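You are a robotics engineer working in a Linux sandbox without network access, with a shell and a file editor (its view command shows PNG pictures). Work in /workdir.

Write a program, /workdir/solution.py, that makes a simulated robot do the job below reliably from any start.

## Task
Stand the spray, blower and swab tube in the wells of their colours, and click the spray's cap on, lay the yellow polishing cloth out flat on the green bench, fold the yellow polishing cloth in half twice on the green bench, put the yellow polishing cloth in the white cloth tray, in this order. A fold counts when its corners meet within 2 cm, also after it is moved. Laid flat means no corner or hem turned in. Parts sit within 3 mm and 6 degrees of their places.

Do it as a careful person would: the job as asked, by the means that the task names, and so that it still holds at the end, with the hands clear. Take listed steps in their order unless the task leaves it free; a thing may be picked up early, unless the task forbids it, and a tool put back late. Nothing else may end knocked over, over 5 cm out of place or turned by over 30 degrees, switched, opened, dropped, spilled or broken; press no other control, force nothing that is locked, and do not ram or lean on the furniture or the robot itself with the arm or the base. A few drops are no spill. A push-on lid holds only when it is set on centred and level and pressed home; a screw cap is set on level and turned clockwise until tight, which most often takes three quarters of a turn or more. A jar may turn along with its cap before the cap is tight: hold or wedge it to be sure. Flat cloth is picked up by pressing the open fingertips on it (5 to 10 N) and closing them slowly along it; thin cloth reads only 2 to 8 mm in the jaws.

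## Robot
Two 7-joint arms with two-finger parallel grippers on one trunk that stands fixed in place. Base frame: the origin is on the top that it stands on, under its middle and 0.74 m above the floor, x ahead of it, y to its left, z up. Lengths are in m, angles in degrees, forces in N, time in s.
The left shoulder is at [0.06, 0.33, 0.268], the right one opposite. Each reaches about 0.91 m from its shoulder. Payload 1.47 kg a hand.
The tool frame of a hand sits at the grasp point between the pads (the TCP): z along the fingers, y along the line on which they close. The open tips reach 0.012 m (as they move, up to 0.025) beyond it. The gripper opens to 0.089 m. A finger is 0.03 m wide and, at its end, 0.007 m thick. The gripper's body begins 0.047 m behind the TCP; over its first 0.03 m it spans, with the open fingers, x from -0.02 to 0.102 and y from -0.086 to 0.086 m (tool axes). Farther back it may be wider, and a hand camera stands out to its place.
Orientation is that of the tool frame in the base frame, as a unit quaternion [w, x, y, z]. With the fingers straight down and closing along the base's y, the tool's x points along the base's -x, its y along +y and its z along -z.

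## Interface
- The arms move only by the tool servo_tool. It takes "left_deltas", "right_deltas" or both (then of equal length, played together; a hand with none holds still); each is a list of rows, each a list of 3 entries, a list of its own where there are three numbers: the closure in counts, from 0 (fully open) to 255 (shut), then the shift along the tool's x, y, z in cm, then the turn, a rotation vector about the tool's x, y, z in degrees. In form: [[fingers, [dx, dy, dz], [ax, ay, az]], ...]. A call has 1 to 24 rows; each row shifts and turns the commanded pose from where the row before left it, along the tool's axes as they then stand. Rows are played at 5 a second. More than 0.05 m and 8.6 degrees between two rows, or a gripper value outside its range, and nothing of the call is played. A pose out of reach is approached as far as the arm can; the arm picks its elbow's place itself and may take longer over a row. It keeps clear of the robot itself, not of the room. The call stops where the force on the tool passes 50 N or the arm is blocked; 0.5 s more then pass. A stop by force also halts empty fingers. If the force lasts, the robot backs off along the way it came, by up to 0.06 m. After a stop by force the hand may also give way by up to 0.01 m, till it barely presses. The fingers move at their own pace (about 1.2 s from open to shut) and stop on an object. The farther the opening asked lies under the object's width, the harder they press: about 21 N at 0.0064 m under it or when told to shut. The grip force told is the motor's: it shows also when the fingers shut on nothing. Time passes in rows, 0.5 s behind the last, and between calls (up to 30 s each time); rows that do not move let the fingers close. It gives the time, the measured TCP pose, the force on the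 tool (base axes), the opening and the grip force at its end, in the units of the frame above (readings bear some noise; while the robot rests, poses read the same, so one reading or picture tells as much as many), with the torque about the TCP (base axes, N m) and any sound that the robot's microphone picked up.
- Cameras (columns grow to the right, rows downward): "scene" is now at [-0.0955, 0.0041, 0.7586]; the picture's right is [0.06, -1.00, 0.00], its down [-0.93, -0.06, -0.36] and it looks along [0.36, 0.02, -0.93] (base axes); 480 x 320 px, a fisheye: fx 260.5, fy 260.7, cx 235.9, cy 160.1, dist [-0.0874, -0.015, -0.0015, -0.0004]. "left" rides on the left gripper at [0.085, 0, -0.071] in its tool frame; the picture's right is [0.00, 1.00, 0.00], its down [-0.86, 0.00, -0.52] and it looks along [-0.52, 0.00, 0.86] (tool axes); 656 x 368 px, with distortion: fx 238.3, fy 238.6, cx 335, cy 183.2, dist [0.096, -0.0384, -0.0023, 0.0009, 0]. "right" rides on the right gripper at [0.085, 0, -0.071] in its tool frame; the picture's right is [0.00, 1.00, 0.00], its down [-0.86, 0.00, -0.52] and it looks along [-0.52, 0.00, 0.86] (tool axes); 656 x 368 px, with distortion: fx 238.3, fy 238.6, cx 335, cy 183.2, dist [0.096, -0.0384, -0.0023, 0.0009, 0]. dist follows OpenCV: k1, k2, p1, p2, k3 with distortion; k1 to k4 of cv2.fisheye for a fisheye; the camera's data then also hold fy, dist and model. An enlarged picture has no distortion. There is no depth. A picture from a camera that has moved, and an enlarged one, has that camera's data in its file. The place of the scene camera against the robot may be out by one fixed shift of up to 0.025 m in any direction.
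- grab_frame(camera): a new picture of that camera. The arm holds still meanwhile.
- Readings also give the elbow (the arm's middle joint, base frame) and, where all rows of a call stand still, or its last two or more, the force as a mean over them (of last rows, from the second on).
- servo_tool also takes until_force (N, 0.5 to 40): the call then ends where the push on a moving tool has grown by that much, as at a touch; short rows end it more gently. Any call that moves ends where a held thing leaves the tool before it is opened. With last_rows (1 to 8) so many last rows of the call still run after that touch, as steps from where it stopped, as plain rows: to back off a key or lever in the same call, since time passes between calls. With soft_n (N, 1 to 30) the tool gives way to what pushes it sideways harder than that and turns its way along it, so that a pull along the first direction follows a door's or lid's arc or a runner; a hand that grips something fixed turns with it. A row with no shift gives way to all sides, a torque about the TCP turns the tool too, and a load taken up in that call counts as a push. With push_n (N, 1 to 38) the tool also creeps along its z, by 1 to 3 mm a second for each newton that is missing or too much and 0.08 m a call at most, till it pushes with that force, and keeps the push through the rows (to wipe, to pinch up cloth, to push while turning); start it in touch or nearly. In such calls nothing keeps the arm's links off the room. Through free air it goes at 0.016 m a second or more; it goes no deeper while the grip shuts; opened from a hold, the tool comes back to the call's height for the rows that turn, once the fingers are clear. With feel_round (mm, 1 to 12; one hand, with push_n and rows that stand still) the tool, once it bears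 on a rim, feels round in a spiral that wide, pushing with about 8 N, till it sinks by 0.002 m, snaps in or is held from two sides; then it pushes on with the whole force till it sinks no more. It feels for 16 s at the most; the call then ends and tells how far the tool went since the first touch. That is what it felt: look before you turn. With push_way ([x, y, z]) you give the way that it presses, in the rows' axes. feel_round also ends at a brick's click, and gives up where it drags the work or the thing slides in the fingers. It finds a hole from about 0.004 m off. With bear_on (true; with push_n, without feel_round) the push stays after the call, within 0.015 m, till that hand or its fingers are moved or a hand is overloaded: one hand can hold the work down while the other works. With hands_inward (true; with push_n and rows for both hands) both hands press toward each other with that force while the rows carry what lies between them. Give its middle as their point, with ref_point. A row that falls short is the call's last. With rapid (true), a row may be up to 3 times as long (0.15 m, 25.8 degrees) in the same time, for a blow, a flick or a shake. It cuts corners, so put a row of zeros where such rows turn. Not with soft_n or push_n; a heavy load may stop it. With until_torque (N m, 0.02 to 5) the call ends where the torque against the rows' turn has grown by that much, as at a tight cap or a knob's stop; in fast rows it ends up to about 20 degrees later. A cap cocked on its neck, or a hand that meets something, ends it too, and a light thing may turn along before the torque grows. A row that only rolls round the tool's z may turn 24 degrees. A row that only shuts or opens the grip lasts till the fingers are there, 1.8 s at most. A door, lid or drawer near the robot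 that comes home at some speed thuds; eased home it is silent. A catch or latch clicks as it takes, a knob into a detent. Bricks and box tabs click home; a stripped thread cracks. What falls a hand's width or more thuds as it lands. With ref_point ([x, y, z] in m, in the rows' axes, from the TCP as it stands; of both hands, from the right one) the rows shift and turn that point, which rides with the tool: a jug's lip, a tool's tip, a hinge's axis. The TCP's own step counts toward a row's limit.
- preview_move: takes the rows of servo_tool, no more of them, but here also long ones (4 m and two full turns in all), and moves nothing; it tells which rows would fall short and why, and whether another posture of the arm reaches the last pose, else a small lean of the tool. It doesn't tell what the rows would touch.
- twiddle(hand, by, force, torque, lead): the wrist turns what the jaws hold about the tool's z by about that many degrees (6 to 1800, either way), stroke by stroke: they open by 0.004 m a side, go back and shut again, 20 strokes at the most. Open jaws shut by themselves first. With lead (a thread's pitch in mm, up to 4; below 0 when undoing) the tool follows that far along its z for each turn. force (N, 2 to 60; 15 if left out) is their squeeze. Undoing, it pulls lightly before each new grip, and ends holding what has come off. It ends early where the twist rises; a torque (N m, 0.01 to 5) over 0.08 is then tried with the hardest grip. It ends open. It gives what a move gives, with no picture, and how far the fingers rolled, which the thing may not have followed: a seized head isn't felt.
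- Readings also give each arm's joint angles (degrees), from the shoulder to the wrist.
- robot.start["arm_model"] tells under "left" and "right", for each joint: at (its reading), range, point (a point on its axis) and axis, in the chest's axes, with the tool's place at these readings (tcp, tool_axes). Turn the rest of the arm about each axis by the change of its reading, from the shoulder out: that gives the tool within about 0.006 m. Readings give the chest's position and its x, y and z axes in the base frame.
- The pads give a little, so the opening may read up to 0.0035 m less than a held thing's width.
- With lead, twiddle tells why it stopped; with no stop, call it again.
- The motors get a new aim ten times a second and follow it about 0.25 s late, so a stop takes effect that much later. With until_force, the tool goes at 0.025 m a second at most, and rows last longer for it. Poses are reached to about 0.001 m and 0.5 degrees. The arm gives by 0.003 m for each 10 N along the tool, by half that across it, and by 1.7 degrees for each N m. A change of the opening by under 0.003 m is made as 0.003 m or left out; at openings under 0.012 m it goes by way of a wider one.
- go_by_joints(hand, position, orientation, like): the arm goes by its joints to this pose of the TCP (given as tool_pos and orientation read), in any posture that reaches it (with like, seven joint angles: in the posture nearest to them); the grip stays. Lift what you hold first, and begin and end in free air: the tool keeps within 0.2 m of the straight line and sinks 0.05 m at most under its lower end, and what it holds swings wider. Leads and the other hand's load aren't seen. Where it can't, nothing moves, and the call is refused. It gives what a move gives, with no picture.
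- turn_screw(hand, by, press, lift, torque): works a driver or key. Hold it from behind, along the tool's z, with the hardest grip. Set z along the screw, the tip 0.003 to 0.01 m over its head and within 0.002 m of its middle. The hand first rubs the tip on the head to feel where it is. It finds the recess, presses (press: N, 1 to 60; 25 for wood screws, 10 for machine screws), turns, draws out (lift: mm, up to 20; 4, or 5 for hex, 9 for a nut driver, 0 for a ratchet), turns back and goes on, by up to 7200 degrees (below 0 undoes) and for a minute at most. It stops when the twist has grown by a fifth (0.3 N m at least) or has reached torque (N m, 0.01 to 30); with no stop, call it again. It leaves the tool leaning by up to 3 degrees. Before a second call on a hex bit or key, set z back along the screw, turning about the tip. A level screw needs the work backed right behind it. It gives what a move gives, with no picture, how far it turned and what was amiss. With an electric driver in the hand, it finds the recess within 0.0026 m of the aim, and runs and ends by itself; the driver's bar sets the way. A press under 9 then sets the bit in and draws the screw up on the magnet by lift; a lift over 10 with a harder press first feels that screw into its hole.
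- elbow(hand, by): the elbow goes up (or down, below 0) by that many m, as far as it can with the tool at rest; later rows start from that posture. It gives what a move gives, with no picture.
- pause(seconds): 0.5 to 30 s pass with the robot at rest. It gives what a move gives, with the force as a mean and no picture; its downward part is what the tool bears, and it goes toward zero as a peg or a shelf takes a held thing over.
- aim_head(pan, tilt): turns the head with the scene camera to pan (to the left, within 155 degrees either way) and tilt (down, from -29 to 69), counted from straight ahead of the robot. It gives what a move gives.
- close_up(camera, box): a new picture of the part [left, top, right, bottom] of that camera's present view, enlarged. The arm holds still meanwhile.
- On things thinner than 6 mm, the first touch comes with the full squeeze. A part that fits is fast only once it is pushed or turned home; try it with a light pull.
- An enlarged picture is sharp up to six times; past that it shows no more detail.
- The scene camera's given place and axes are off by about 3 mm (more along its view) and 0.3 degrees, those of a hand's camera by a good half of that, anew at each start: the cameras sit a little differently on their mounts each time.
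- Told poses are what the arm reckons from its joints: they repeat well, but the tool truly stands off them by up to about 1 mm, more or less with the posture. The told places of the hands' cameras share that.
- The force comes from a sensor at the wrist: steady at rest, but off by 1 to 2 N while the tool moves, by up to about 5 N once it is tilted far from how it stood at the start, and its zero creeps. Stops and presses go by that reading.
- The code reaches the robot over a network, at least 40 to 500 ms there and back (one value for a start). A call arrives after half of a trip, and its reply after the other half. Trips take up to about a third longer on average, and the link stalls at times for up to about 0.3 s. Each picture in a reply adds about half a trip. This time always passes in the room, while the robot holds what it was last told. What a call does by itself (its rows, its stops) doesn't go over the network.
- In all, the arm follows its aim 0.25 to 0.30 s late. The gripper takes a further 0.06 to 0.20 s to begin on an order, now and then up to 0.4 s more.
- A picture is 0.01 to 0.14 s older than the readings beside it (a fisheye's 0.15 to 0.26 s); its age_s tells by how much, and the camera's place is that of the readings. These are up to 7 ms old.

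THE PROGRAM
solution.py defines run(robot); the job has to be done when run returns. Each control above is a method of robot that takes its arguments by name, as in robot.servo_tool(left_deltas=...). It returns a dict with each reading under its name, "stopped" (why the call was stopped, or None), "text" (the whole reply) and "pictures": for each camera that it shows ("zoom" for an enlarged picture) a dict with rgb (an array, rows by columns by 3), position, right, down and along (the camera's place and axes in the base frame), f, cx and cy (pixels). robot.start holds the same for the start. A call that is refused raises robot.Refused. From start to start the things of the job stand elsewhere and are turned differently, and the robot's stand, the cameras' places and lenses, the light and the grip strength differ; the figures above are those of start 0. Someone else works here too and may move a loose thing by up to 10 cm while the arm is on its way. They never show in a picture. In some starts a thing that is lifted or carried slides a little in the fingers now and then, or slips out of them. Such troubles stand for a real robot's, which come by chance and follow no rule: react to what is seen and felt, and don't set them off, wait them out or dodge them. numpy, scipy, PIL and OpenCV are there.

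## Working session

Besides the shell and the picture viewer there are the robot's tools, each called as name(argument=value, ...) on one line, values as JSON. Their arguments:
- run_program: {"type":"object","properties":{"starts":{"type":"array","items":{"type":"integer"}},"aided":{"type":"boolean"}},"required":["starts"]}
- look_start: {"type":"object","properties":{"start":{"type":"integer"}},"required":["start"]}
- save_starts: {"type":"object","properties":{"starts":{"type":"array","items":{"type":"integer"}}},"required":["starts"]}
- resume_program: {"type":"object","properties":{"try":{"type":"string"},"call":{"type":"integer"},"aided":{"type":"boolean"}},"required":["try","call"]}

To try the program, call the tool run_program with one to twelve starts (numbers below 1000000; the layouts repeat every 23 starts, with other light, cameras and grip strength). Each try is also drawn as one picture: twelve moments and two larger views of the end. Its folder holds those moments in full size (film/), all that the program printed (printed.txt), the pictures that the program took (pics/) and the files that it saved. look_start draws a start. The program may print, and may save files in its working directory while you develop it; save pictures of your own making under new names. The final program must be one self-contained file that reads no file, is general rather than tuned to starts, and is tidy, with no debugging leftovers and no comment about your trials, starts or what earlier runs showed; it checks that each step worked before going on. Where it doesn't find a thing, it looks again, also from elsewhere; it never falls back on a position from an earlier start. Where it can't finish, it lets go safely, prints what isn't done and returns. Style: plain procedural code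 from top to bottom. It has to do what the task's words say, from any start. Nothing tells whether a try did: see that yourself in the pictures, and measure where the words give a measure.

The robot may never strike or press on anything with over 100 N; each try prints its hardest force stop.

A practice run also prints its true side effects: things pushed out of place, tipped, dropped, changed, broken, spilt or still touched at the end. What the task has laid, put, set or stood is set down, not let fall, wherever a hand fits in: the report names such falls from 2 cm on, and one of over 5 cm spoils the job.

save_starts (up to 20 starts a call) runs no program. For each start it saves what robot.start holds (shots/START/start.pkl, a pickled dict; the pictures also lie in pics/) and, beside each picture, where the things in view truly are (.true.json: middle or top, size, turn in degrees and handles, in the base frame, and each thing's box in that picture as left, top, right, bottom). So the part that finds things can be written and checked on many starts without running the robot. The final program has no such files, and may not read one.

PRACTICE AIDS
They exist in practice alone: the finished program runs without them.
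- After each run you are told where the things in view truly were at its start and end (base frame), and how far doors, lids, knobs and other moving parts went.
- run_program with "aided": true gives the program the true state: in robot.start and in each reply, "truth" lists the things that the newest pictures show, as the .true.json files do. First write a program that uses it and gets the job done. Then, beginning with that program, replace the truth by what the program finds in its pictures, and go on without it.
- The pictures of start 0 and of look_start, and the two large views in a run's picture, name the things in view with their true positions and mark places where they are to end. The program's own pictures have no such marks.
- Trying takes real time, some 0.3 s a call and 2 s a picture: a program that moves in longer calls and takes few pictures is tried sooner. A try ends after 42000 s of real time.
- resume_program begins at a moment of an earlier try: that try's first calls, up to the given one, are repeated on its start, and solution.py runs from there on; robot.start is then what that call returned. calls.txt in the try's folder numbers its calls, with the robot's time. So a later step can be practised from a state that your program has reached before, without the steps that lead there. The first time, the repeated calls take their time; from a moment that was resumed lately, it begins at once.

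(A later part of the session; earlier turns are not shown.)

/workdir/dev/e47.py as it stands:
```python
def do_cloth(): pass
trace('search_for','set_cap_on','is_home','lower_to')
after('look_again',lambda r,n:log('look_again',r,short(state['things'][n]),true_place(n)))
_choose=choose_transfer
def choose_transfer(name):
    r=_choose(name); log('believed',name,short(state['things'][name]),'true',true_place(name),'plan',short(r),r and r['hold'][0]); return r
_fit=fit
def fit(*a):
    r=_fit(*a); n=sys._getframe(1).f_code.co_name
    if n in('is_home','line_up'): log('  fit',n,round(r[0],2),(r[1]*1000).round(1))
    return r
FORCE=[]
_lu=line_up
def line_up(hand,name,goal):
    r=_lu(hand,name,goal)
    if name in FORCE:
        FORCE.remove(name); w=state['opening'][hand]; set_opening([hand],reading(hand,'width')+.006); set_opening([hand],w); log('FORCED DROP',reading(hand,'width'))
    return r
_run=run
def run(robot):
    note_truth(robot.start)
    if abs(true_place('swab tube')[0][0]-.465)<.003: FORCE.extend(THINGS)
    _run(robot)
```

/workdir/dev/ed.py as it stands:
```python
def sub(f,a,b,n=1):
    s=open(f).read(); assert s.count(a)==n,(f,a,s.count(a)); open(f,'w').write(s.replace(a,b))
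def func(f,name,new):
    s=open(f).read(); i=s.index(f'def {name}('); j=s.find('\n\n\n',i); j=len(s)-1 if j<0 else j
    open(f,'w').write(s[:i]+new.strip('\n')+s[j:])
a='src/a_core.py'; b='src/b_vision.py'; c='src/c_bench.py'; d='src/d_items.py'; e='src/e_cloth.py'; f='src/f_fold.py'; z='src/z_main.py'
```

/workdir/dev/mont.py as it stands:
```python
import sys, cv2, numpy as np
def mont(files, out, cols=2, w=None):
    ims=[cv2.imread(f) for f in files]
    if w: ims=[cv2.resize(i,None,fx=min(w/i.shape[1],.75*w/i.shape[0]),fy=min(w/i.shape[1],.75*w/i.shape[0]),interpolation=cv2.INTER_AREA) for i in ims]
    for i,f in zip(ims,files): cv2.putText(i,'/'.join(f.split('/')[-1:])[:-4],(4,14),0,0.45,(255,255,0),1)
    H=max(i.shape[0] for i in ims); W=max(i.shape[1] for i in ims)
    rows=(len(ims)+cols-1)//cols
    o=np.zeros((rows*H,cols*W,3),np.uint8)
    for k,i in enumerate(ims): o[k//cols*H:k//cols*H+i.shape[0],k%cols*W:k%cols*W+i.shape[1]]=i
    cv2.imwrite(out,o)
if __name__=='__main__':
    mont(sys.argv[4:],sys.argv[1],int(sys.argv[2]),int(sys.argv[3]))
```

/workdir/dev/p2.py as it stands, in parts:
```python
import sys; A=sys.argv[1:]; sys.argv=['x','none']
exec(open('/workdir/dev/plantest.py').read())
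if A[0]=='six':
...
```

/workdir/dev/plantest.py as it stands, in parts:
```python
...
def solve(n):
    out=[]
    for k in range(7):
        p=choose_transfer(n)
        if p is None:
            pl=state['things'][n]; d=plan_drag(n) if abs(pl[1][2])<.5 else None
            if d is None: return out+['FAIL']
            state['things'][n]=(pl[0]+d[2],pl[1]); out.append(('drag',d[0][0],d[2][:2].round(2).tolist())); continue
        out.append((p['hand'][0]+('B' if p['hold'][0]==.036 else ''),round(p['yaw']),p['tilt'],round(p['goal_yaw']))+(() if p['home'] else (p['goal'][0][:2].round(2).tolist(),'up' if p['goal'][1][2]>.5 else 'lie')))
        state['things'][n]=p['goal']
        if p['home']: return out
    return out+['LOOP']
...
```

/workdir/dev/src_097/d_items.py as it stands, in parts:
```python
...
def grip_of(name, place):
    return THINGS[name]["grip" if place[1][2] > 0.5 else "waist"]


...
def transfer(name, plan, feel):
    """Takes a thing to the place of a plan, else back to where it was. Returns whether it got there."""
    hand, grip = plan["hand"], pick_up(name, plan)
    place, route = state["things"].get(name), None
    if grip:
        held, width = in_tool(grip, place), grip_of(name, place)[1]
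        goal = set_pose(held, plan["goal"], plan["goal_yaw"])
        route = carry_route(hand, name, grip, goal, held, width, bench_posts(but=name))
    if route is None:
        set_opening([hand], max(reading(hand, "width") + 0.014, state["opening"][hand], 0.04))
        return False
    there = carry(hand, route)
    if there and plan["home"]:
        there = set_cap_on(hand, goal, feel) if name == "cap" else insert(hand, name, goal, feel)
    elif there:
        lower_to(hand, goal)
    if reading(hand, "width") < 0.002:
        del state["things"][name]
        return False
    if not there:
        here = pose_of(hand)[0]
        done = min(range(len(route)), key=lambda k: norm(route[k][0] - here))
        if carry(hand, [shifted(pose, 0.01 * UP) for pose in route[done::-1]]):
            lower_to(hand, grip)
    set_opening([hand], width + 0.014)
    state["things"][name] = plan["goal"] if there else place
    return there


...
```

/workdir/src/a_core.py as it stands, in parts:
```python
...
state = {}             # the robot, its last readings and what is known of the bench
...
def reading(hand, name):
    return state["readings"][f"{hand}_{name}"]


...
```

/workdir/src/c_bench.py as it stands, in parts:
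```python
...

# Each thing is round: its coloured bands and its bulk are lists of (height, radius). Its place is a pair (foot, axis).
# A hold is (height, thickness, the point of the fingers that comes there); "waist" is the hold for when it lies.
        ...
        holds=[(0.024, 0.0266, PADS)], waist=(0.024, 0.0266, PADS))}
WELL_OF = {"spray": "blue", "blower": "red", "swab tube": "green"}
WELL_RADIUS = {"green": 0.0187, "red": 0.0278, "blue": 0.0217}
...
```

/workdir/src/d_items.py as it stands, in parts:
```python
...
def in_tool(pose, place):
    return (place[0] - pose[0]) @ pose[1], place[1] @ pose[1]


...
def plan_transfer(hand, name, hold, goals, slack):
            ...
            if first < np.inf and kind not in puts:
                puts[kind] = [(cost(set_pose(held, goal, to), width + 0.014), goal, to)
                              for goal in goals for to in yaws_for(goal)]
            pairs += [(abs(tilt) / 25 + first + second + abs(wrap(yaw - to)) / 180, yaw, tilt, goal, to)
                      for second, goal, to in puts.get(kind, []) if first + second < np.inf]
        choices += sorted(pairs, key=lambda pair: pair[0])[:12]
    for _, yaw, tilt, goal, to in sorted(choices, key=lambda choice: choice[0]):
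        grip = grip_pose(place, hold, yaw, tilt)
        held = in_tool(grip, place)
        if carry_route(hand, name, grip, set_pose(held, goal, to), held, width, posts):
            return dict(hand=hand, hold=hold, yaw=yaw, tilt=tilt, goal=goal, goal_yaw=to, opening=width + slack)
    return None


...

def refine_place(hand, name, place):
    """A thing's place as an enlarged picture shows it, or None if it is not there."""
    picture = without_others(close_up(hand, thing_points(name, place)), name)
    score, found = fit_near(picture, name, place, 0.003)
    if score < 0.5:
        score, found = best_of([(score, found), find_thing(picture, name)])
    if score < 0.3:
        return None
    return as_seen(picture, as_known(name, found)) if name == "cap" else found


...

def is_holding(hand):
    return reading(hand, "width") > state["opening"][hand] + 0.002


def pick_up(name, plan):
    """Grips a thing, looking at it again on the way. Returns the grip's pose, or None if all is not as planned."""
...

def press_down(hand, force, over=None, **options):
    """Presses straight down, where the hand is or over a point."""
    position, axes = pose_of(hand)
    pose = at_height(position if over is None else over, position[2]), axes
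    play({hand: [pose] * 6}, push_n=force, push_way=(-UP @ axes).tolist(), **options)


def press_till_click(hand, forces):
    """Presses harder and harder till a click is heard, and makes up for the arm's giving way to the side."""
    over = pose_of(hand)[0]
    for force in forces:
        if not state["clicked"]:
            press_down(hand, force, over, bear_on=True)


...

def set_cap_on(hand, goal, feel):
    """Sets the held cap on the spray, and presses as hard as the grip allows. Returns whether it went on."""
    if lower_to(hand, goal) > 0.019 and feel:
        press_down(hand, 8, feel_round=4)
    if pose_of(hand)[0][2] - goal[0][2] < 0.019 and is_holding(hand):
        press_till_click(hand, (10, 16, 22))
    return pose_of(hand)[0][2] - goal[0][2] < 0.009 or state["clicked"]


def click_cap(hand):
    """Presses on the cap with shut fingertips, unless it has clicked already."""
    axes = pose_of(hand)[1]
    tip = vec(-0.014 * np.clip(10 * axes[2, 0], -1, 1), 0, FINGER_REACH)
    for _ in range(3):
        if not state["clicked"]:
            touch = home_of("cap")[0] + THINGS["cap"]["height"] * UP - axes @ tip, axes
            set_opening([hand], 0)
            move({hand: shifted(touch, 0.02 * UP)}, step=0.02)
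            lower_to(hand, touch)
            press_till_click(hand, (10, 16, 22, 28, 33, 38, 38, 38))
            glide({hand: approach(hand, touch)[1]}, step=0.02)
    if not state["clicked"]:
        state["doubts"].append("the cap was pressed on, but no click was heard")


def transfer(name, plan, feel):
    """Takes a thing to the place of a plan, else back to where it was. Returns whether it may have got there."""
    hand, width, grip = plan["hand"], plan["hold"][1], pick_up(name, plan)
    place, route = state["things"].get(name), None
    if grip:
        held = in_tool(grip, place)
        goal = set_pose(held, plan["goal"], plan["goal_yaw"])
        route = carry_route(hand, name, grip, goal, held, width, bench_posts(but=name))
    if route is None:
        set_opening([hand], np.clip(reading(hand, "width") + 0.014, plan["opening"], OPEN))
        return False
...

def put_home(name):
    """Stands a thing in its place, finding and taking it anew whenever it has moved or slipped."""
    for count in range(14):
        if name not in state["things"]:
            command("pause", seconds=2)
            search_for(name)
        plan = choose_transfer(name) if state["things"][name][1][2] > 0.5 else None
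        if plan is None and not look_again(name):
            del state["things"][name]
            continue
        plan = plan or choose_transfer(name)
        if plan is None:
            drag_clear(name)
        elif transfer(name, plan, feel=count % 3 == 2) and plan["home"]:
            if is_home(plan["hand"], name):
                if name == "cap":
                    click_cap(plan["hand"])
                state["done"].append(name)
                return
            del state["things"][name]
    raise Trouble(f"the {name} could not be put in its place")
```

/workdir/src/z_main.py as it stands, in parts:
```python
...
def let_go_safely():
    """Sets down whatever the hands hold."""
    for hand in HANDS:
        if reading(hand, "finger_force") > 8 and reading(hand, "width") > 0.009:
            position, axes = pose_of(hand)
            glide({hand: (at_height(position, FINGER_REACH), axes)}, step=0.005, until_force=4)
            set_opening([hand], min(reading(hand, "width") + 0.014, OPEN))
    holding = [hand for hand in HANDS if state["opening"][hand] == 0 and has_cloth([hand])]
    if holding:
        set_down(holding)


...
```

run_program(starts=[121,123,127,145], aided=true)

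```text
start 121: the program ran to its end; ended at 460 s after 288 calls; force stops 0; side effects: none; picture: runs/107_start121/film.png
truly, at the start (base frame, m): cleaner spray middle [0.263, -0.387, 0.055], turned 149.0 degrees; dust blower middle [0.416, -0.375, 0.063], turned 36.0 degrees; swab tube middle [0.543, -0.376, 0.045], turned 139.0 degrees; spray cap middle [0.155, -0.214, 0.015], turned -44.0 degrees; yellow polishing cloth middle [0.298, 0.138, 0.019], its own corners [[0.346, 0.118, 0.001], [0.392, 0.181, 0.006], [0.191, 0.151, 0.003], [0.254, 0.013, 0.001]], 25% lying open; green bench top [0.21, 0.0, 0.0], turned 90.0 degrees; white cloth tray top [0.43, -0.22, 0.004], turned 90.0 degrees; white cloth tray middle [0.43, -0.22, 0.013], turned 90.0 degrees
truly, at the end (base frame, m): cleaner spray middle [0.241, -0.249, 0.06], turned 164.0 degrees; dust blower middle [0.24, -0.185, 0.068], turned -20.0 degrees; swab tube middle [0.24, -0.126, 0.05], turned 172.0 degrees; spray cap middle [0.241, -0.249, 0.106], turned -50.0 degrees; yellow polishing cloth middle [0.298, 0.138, 0.019], its own corners [[0.346, 0.118, 0.001], [0.392, 0.181, 0.006], [0.191, 0.151, 0.003], [0.254, 0.013, 0.001]], 25% lying open; green bench top [0.21, 0.0, 0.0], turned 90.0 degrees; white cloth tray top [0.43, -0.22, 0.004], turned 90.0 degrees; red test lead middle [0.258, 0.61, 0.003]; red plug middle [0.131, 0.584, 0.006], turned 90.0 degrees; yellow test lead middle [0.258, 0.726, 0.003]; red plug middle [0.131, 0.636, 0.006], turned 90.0 degrees; yellow plug middle [0.134, 0.7, 0.006], turned 90.0 degrees; white cloth tray middle [0.43, -0.22, 0.013], turned 90.0 degrees; yellow plug middle [0.134, 0.752, 0.006], turned 90.0 degrees

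start 123: the program ran to its end; ended at 264 s after 156 calls; force stops 0; side effects: none; picture: runs/107_start123/film.png
truly, at the start (base frame, m): cleaner spray middle [0.206, -0.312, 0.055], turned 63.0 degrees; dust blower middle [0.328, -0.324, 0.063], turned -52.0 degrees; swab tube middle [0.465, -0.325, 0.045], turned -62.0 degrees; spray cap middle [0.138, -0.251, 0.015], turned 120.0 degrees; yellow polishing cloth middle [0.368, 0.213, 0.02], its own corners [[0.439, 0.17, 0.001], [0.473, 0.241, 0.009], [0.273, 0.253, 0.001], [0.362, 0.115, 0.001]], 23% lying open; green bench top [0.21, 0.05, 0.0], turned 90.0 degrees; white cloth tray top [0.43, -0.17, 0.004], turned 90.0 degrees; white cloth tray middle [0.43, -0.17, 0.013], turned 90.0 degrees
truly, at the end (base frame, m): cleaner spray middle [0.24, -0.199, 0.06], turned 56.0 degrees; dust blower middle [0.216, -0.154, 0.047], turned -49.0 degrees; swab tube middle [0.24, -0.075, 0.05], turned -63.0 degrees; spray cap middle [0.24, -0.199, 0.106], turned 129.0 degrees; yellow polishing cloth middle [0.368, 0.213, 0.02], its own corners [[0.439, 0.17, 0.001], [0.473, 0.241, 0.009], [0.273, 0.253, 0.001], [0.362, 0.115, 0.001]], 23% lying open; green bench top [0.21, 0.05, 0.0], turned 90.0 degrees; white cloth tray top [0.43, -0.17, 0.004], turned 90.0 degrees; red test lead middle [0.258, 0.66, 0.003]; red plug middle [0.131, 0.634, 0.006], turned 90.0 degrees; red plug middle [0.131, 0.686, 0.006], turned 90.0 degrees; yellow test lead middle [0.258, 0.776, 0.003]; yellow plug middle [0.134, 0.75, 0.006], turned 90.0 degrees; white cloth tray middle [0.43, -0.17, 0.013], turned 90.0 degrees; yellow plug middle [0.134, 0.802, 0.006], turned 90.0 degrees
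Not done: putting the blower in its place, as the blower was not found.

start 127: the program ran to its end; ended at 137 s after 97 calls; force stops 0; side effects: none; picture: runs/107_start127/film.png
truly, at the start (base frame, m): cleaner spray middle [0.241, -0.262, 0.055], turned 45.0 degrees; dust blower middle [0.027, -0.126, 0.063], turned -64.0 degrees; swab tube middle [0.388, -0.328, 0.045], turned 174.0 degrees; spray cap middle [0.553, -0.341, 0.015], turned 82.0 degrees; yellow polishing cloth middle [0.362, 0.184, 0.019], its own corners [[0.398, 0.154, 0.001], [0.467, 0.185, 0.015], [0.318, 0.245, 0.001], [0.305, 0.075, 0.001]], 22% lying open; green bench top [0.21, 0.05, 0.0], turned 90.0 degrees; white cloth tray top [0.43, -0.17, 0.004], turned 90.0 degrees; white cloth tray middle [0.43, -0.17, 0.013], turned 90.0 degrees
truly, at the end (base frame, m): cleaner spray middle [0.24, -0.199, 0.06], turned 46.0 degrees; dust blower middle [0.241, -0.136, 0.068], turned -19.0 degrees; swab tube middle [0.24, -0.075, 0.05], turned -156.0 degrees; spray cap middle [0.24, -0.199, 0.106], turned 95.0 degrees; yellow polishing cloth middle [0.362, 0.184, 0.019], its own corners [[0.398, 0.154, 0.001], [0.467, 0.185, 0.015], [0.318, 0.245, 0.001], [0.305, 0.075, 0.001]], 22% lying open; green bench top [0.21, 0.05, 0.0], turned 90.0 degrees; white cloth tray top [0.43, -0.17, 0.004], turned 90.0 degrees; red test lead middle [0.258, 0.66, 0.003]; red plug middle [0.131, 0.634, 0.006], turned 90.0 degrees; red plug middle [0.131, 0.686, 0.006], turned 90.0 degrees; yellow test lead middle [0.258, 0.776, 0.003]; yellow plug middle [0.134, 0.75, 0.006], turned 90.0 degrees; white cloth tray middle [0.43, -0.17, 0.013], turned 90.0 degrees; yellow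 plug middle [0.134, 0.802, 0.006], turned 90.0 degrees

start 145: the program ran to its end; ended at 126 s after 92 calls; force stops 0; side effects: none; picture: runs/107_start145/film.png
truly, at the start (base frame, m): cleaner spray middle [0.22, -0.389, 0.055], turned -165.0 degrees; dust blower middle [0.318, -0.434, 0.063], turned 100.0 degrees; swab tube middle [0.41, -0.426, 0.045], turned -177.0 degrees; spray cap middle [0.473, -0.419, 0.015], turned -123.0 degrees; yellow polishing cloth middle [0.186, 0.088, 0.017], its own corners [[0.227, 0.045, 0.001], [0.296, 0.068, 0.018], [0.121, 0.181, 0.002], [0.093, -0.009, 0.001]], 26% lying open; green bench top [0.16, -0.05, 0.0], turned 90.0 degrees; white cloth tray top [0.38, -0.27, 0.004], turned 90.0 degrees; white cloth tray middle [0.38, -0.27, 0.013], turned 90.0 degrees
truly, at the end (base frame, m): cleaner spray middle [0.19, -0.301, 0.06], turned -165.0 degrees; dust blower middle [0.191, -0.236, 0.068], turned 114.0 degrees; swab tube middle [0.19, -0.176, 0.05], turned -133.0 degrees; spray cap middle [0.19, -0.301, 0.106], turned -93.0 degrees; yellow polishing cloth middle [0.186, 0.088, 0.017], its own corners [[0.227, 0.045, 0.001], [0.296, 0.068, 0.018], [0.121, 0.181, 0.002], [0.093, -0.009, 0.001]], 26% lying open; green bench top [0.16, -0.05, 0.0], turned 90.0 degrees; white cloth tray top [0.38, -0.27, 0.004], turned 90.0 degrees; red test lead middle [0.208, 0.56, 0.003]; yellow test lead middle [0.208, 0.676, 0.003]; white cloth tray middle [0.38, -0.27, 0.013], turned 90.0 degrees; red plug middle [0.081, 0.534, 0.006], turned 90.0 degrees; red plug middle [0.081, 0.586, 0.006], turned 90.0 degrees; yellow plug middle [0.084, 0.65, 0.006], turned 90.0 degrees; yellow plug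 middle [0.084, 0.702, 0.006], turned 90.0 degrees
```

```bash
cd /workdir && for d in runs/107_*; do echo "## $d"; grep -v "touch\|ELBOW\|^.*\] line_up\|is_home (" $d/log.txt | sed 's/(right,(\[[^]]*\],\[\]))//; s/,\[0.0, 0.0, 1.0\]//; s/^\[\([0-9]*\) [^]]*\]/\1/' | cut -c1-150 | if [ $d = runs/107_start123 ]; then cat; else grep -i "blower\|look_again\|fit\|trouble\|stop" | tr '\n' ';'; echo; fi; done
```

```text
## runs/107_start121
20   fit line_up 0.66 [-0.6  0.8];26   fit is_home 0.52 [-0.3  1.5];26 believed blower ([0.414, -0.3733, 0.0]) true ([0.416, -0.375, 0.063], 0) plan (right,45,-32,45) 0.036;40   fit line_up 0.57 [-0.2 -0.1];41 STOP servo_tool stopped in row 1 (right hand): the held thing left the tool;42 transfer (blower,(right,45,-32,45)) -> True;44   fit is_home 0.17 [ 1.9 14.5];46   fit is_home 0.15 [-9.7  4.9];50 search_for (blower) -> None;59 look_again True ([0.1816, -0.192, 0.023],[-0.5733, -0.8194, 0.0]) ([0.148, -0.242, 0.022], 91);59 believed blower ([0.1816, -0.192, 0.023],[-0.5733, -0.8194, 0.0]) true ([0.148, -0.242, 0.022], 91) plan None None;69 search_for (blower) -> None;75 look_again True ([0.1904, -0.203, 0.023],[-0.4838, -0.8752, 0.0]) ([0.162, -0.256, 0.022], 91);75 believed blower ([0.1904, -0.203, 0.023],[-0.4838, -0.8752, 0.0]) true ([0.162, -0.256, 0.022], 91) plan None None;85 search_for (blower) -> None;94 look_again True ([0.19, -0.1767, 0.023],[-0.4744, -0.8803, 0.0]) ([0.162, -0.231, 0.022], 91);94 believed blower ([0.19, -0.1767, 0.023],[-0.4744, -0.8803, 0.0]) true ([0.162, -0.231, 0.022], 91) plan None None;104 search_for (blower) -> None;110 look_again True ([0.189, -0.2016, 0.023],[-0.4625, -0.8866, 0.0]) ([0.162, -0.255, 0.022], 91);110 believed blower ([0.189, -0.2016, 0.023],[-0.4625, -0.8866, 0.0]) true ([0.162, -0.255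, 0.022], 91) plan None None;120 search_for (blower) -> None;129 look_again True ([0.1884, -0.175, 0.023],[-0.4634, -0.8861, 0.0]) ([0.161, -0.229, 0.022], 91);129 believed blower ([0.1884, -0.175, 0.023],[-0.4634, -0.8861, 0.0]) true ([0.161, -0.229, 0.022], 91) plan None None;139 search_for (blower) -> None;148 look_again True ([0.1902, -0.1485, 0.023],[-0.443, -0.8965, 0.0]) ([0.164, -0.203, 0.022], 91);148 believed blower ([0.1902, -0.1485, 0.023],[-0.443, -0.8965, 0.0]) true ([0.164, -0.203, 0.022], 91) plan None None;158 search_for (blower) -> None;167 look_again True ([0.1911, -0.1306, 0.023],[-0.4855, -0.8743, 0.0]) ([0.163, -0.185, 0.022], 91);167 believed blower ([0.1911, -0.1306, 0.023],[-0.4855, -0.8743, 0.0]) true ([0.163, -0.185, 0.022], 91) plan None None;177 search_for (blower) -> None;186 look_again True ([0.1926, -0.1226, 0.023],[-0.5845, -0.8114, 0.0]) ([0.158, -0.173, 0.022], 91);186 believed blower ([0.1926, -0.1226, 0.023],[-0.5845, -0.8114, 0.0]) true ([0.158, -0.173, 0.022], 91) plan (right,54.24,-20,-46.74)([0.4228, -0.055;200 transfer (blower,(right,54.24,-20,-46.74)([0.4228, -0.0555, 0.023],[-0.6854, 0.7282, -0.0])) -> True;210 look_again True ([0.4247, -0.0587, 0.023],[-0.6918, 0.7221, 0.0]) ([0.384, -0.014, 0.022], 91);210 believed blower ([0.4247, -0.0587, 0.023],[-0.6918, 0.7221, 0.0]) true ([0.384, -0.014, 0.022], 91) plan (right,133.8,-30,150)([0.41, -0.01, 0.0]);224 transfer (blower,(right,133.8,-30,150)([0.41, -0.01, 0.0])) -> True;224 believed blower ([0.41, -0.01, 0.0]) true ([0.409, -0.009, 0.063], 0) plan (right,45,-32,45) 0.036;238   fit line_up 0.64 [-0.2 -0.1];242 transfer (blower,(right,45,-32,45)) -> True;244   fit is_home 0.79 [-5.3 -4.7];244 home blower ([0.24, -0.185, 0.068], 0);257   fit line_up 0.62 [ 0.5 -0. ];263   fit is_home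 0.7 [ 0.5 -0.8];277   fit line_up 0.33 [ 0.1 -0. ];285   fit is_home 0.57 [0.4 0. ];
## runs/107_start123
8 believed spray ([0.2055, -0.3106, 0.0]) true ([0.206, -0.312, 0.055], 0) plan (right,30,-30,30) 0.068
20   fit line_up 0.73 [ 0.2 -0.6]
23 FORCED DROP 0.0
24 transfer (spray,(right,30,-30,30)) -> True
26   fit is_home 0.68 [0.5 0.1]
26 home spray ([0.24, -0.2, 0.06], 0)
26 believed blower ([0.3279, -0.3233, 0.0]) true ([0.328, -0.324, 0.063], 0) plan (right,45,-32,45) 0.036
39   fit line_up 0.58 [-0.  -0.4]
42 FORCED DROP 0.0376
43 transfer (blower,(right,45,-32,45)) -> True
45   fit is_home 0.09 [ 3.7 -0.1]
47   fit is_home 0.09 [ 1.3 -0.7]
68 TROUBLE the blower was not found
68 believed swab tube ([0.4657, -0.3234, 0.0]) true ([0.465, -0.325, 0.045], 0) plan (right,30,0,30) 0.07
81   fit line_up 0.54 [ 0.2 -0.3]
84 FORCED DROP 0.0
85 transfer (swab tube,(right,30,0,30)) -> True
87   fit is_home 0.7 [ 0.1 -0.6]
87 home swab tube ([0.24, -0.075, 0.05], 0)
87 believed cap ([0.1387, -0.2489, 0.0]) true ([0.138, -0.251, 0.015], 0) plan (right,90,-30,90) 0.024
99   fit line_up 0.35 [-0.1 -0.6]
102 FORCED DROP 0.0
103 transfer (cap,(right,90,-30,90)) -> True
105   fit is_home 0.34 [0.5 0.5]
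108 lower_to  -> 0.009882
116 home cap ([0.24, -0.199, 0.106], 0)
135 TROUBLE the blower was not found
154 TROUBLE the blower was not found
## runs/107_start127
20   fit line_up 0.62 [-0.9 -0.1];26   fit is_home 0.65 [-0.8  0.3];26 believed blower ([0.0223, -0.1253, 0.0]) true ([0.027, -0.126, 0.063], 0) plan (right,0,-40,45) 0.036;39   fit line_up 0.63 [-0.6  0. ];43 transfer (blower,(right,0,-40,45)) -> True;45   fit is_home 0.78 [-5.6 -5.1];45 home blower ([0.241, -0.136, 0.068], 0);58   fit line_up 0.54 [-0.4  0.1];64   fit is_home 0.77 [-0.3  0.9];78   fit line_up 0.36 [-0.7  0.7];86   fit is_home 0.42 [-2.8 -0.8];
## runs/107_start145
22   fit line_up 0.54 [0.5 1.4];28   fit is_home 0.64 [ 0.1 -0.4];28 believed blower ([0.3182, -0.4365, 0.0]) true ([0.318, -0.434, 0.063], 0) plan (right,30,-32,45) 0.036;41   fit line_up 0.57 [-0.3  0.4];45 transfer (blower,(right,30,-32,45)) -> True;47   fit is_home 0.8 [-0.4 -0.9];47 home blower ([0.191, -0.236, 0.068], 0);61   fit line_up 0.61 [-0.6  0.5];67   fit is_home 0.7 [-0.5  0.4];81   fit line_up 0.31 [-0.  -1.7];89   fit is_home 0.47 [-0.4  0.2];
```

```bash
cd /workdir && for s in 121 123 127 145; do ls runs/107_start$s/pics/*.png | sed -n 13,20p | xargs -n1 basename | tr '\n' ' '; echo; done; python3 dev/mont.py m.png 3 430 $(for s in 121 123 127; do ls runs/107_start$s/pics/*.png | sed -n 17,19p; done)
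```

```text
032_zoom.png 038_right.png 041_right.png 042_zoom.png 050_zoom.png 054_zoom.png 056_zoom.png 062_right.png 
033_zoom.png 038_right.png 040_right.png 041_zoom.png 049_zoom.png 057_zoom.png 059_zoom.png 064_right.png 
031_zoom.png 036_right.png 038_right.png 039_zoom.png 047_zoom.png 054_zoom.png 059_right.png 061_right.png 
026_zoom.png 033_zoom.png 038_right.png 041_right.png 042_zoom.png 049_zoom.png 057_zoom.png 063_right.png 
```

View /workdir/m.png

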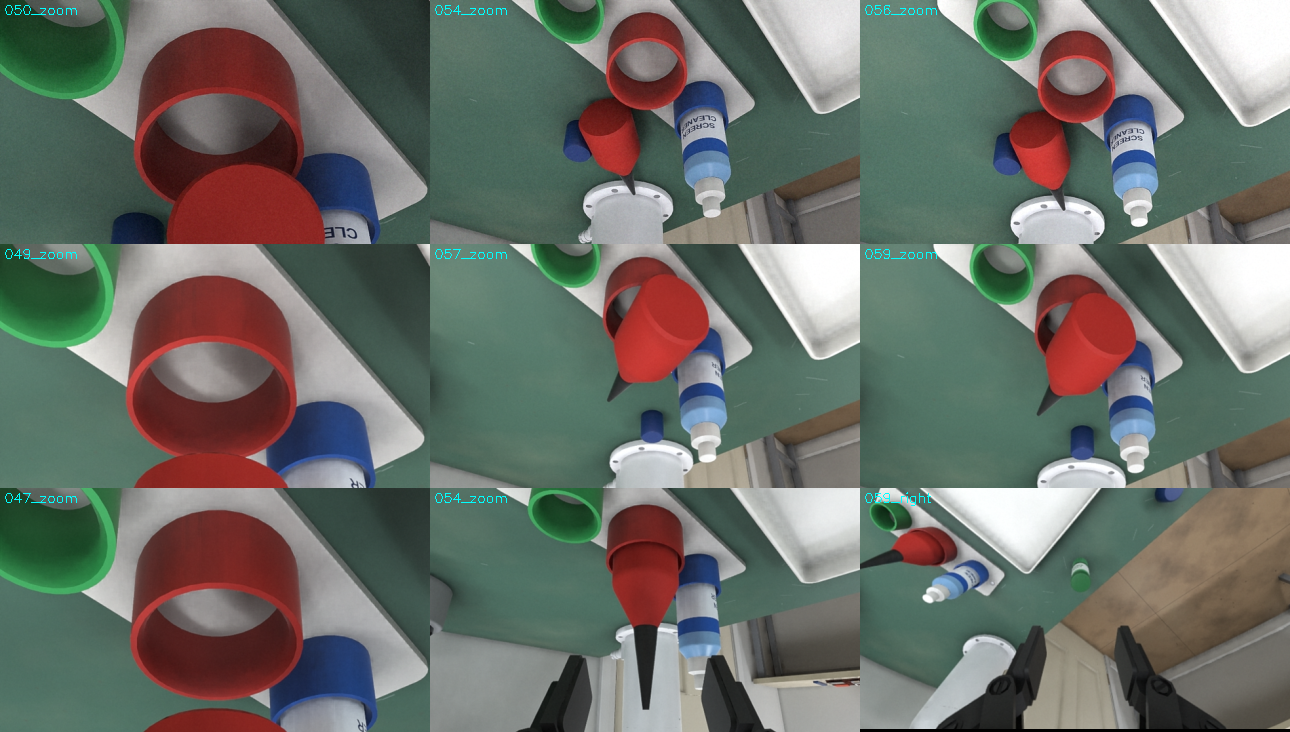

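```bash
cd /workdir && python3 - <<'EOF'
exec(open('dev/ed.py').read())
old=open('dev/src_097/c_bench.py').read(); s=open(c).read()
s=s[:s.index('# Each thing is round')]+old[old.index('# Each thing is round'):old.index('WELL_OF =')]+s[s.index('WELL_OF ='):]
open(c,'w').write(s)
new=open(d).read()
def get(name):
    i=new.index(f'def {name}('); j=new.find('\n\n\n',i); return new[i:j if j>0 else None]
open(d,'w').write(open('dev/src_097/d_items.py').read())
for n in ('line_up','insert','set_cap_on','press_till_click','click_cap','transfer','is_home','put_home'): func(d,n,get(n))
sub(d,'def refine_place(',get('look_again')+'\n\n\ndef refine_place(')
sub(d,'def press_down(','''def is_holding(hand):
    return reading(hand, "width") > 0.002


def press_down(''')
sub(d,'''    hand, width, grip = plan["hand"], plan["hold"][1], pick_up(name, plan)''','''    hand, grip = plan["hand"], pick_up(name, plan)''')
sub(d,'''        held = in_tool(grip, place)
        goal =''','''        held, width = in_tool(grip, place), grip_of(name, place)[1]
        goal =''')
sub(z,'''if reading(hand, "finger_force") > 8 and''','''if state["opening"][hand] == 0 and''')
sub('dev/plantest.py',"+('B' if p['hold'][0]==.036 else '')","")
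sub('dev/e47.py',",r and r['hold'][0]","")
EOF
diff dev/src_097/d_items.py src/d_items.py | wc -l; grep -n "believed blower\|look_again" runs/107_start121/log.txt | wc -l; sed -n '/^def plan_drag/,/^def drag_clear/p' src/d_items.py | head -5
```

```text
143
20
def plan_drag(name):
    """A hand and its poses to straddle a lying thing and drag it toward more room, or None."""
    place, posts = state["things"][name], bench_posts(but=name)
    spheres, (height, width) = np.array(thing_spheres(name, place)), grip_of(name, place)
    spot, bench = place[0] + height * place[1], bench_grid(0.005)[state["bench"]]
```

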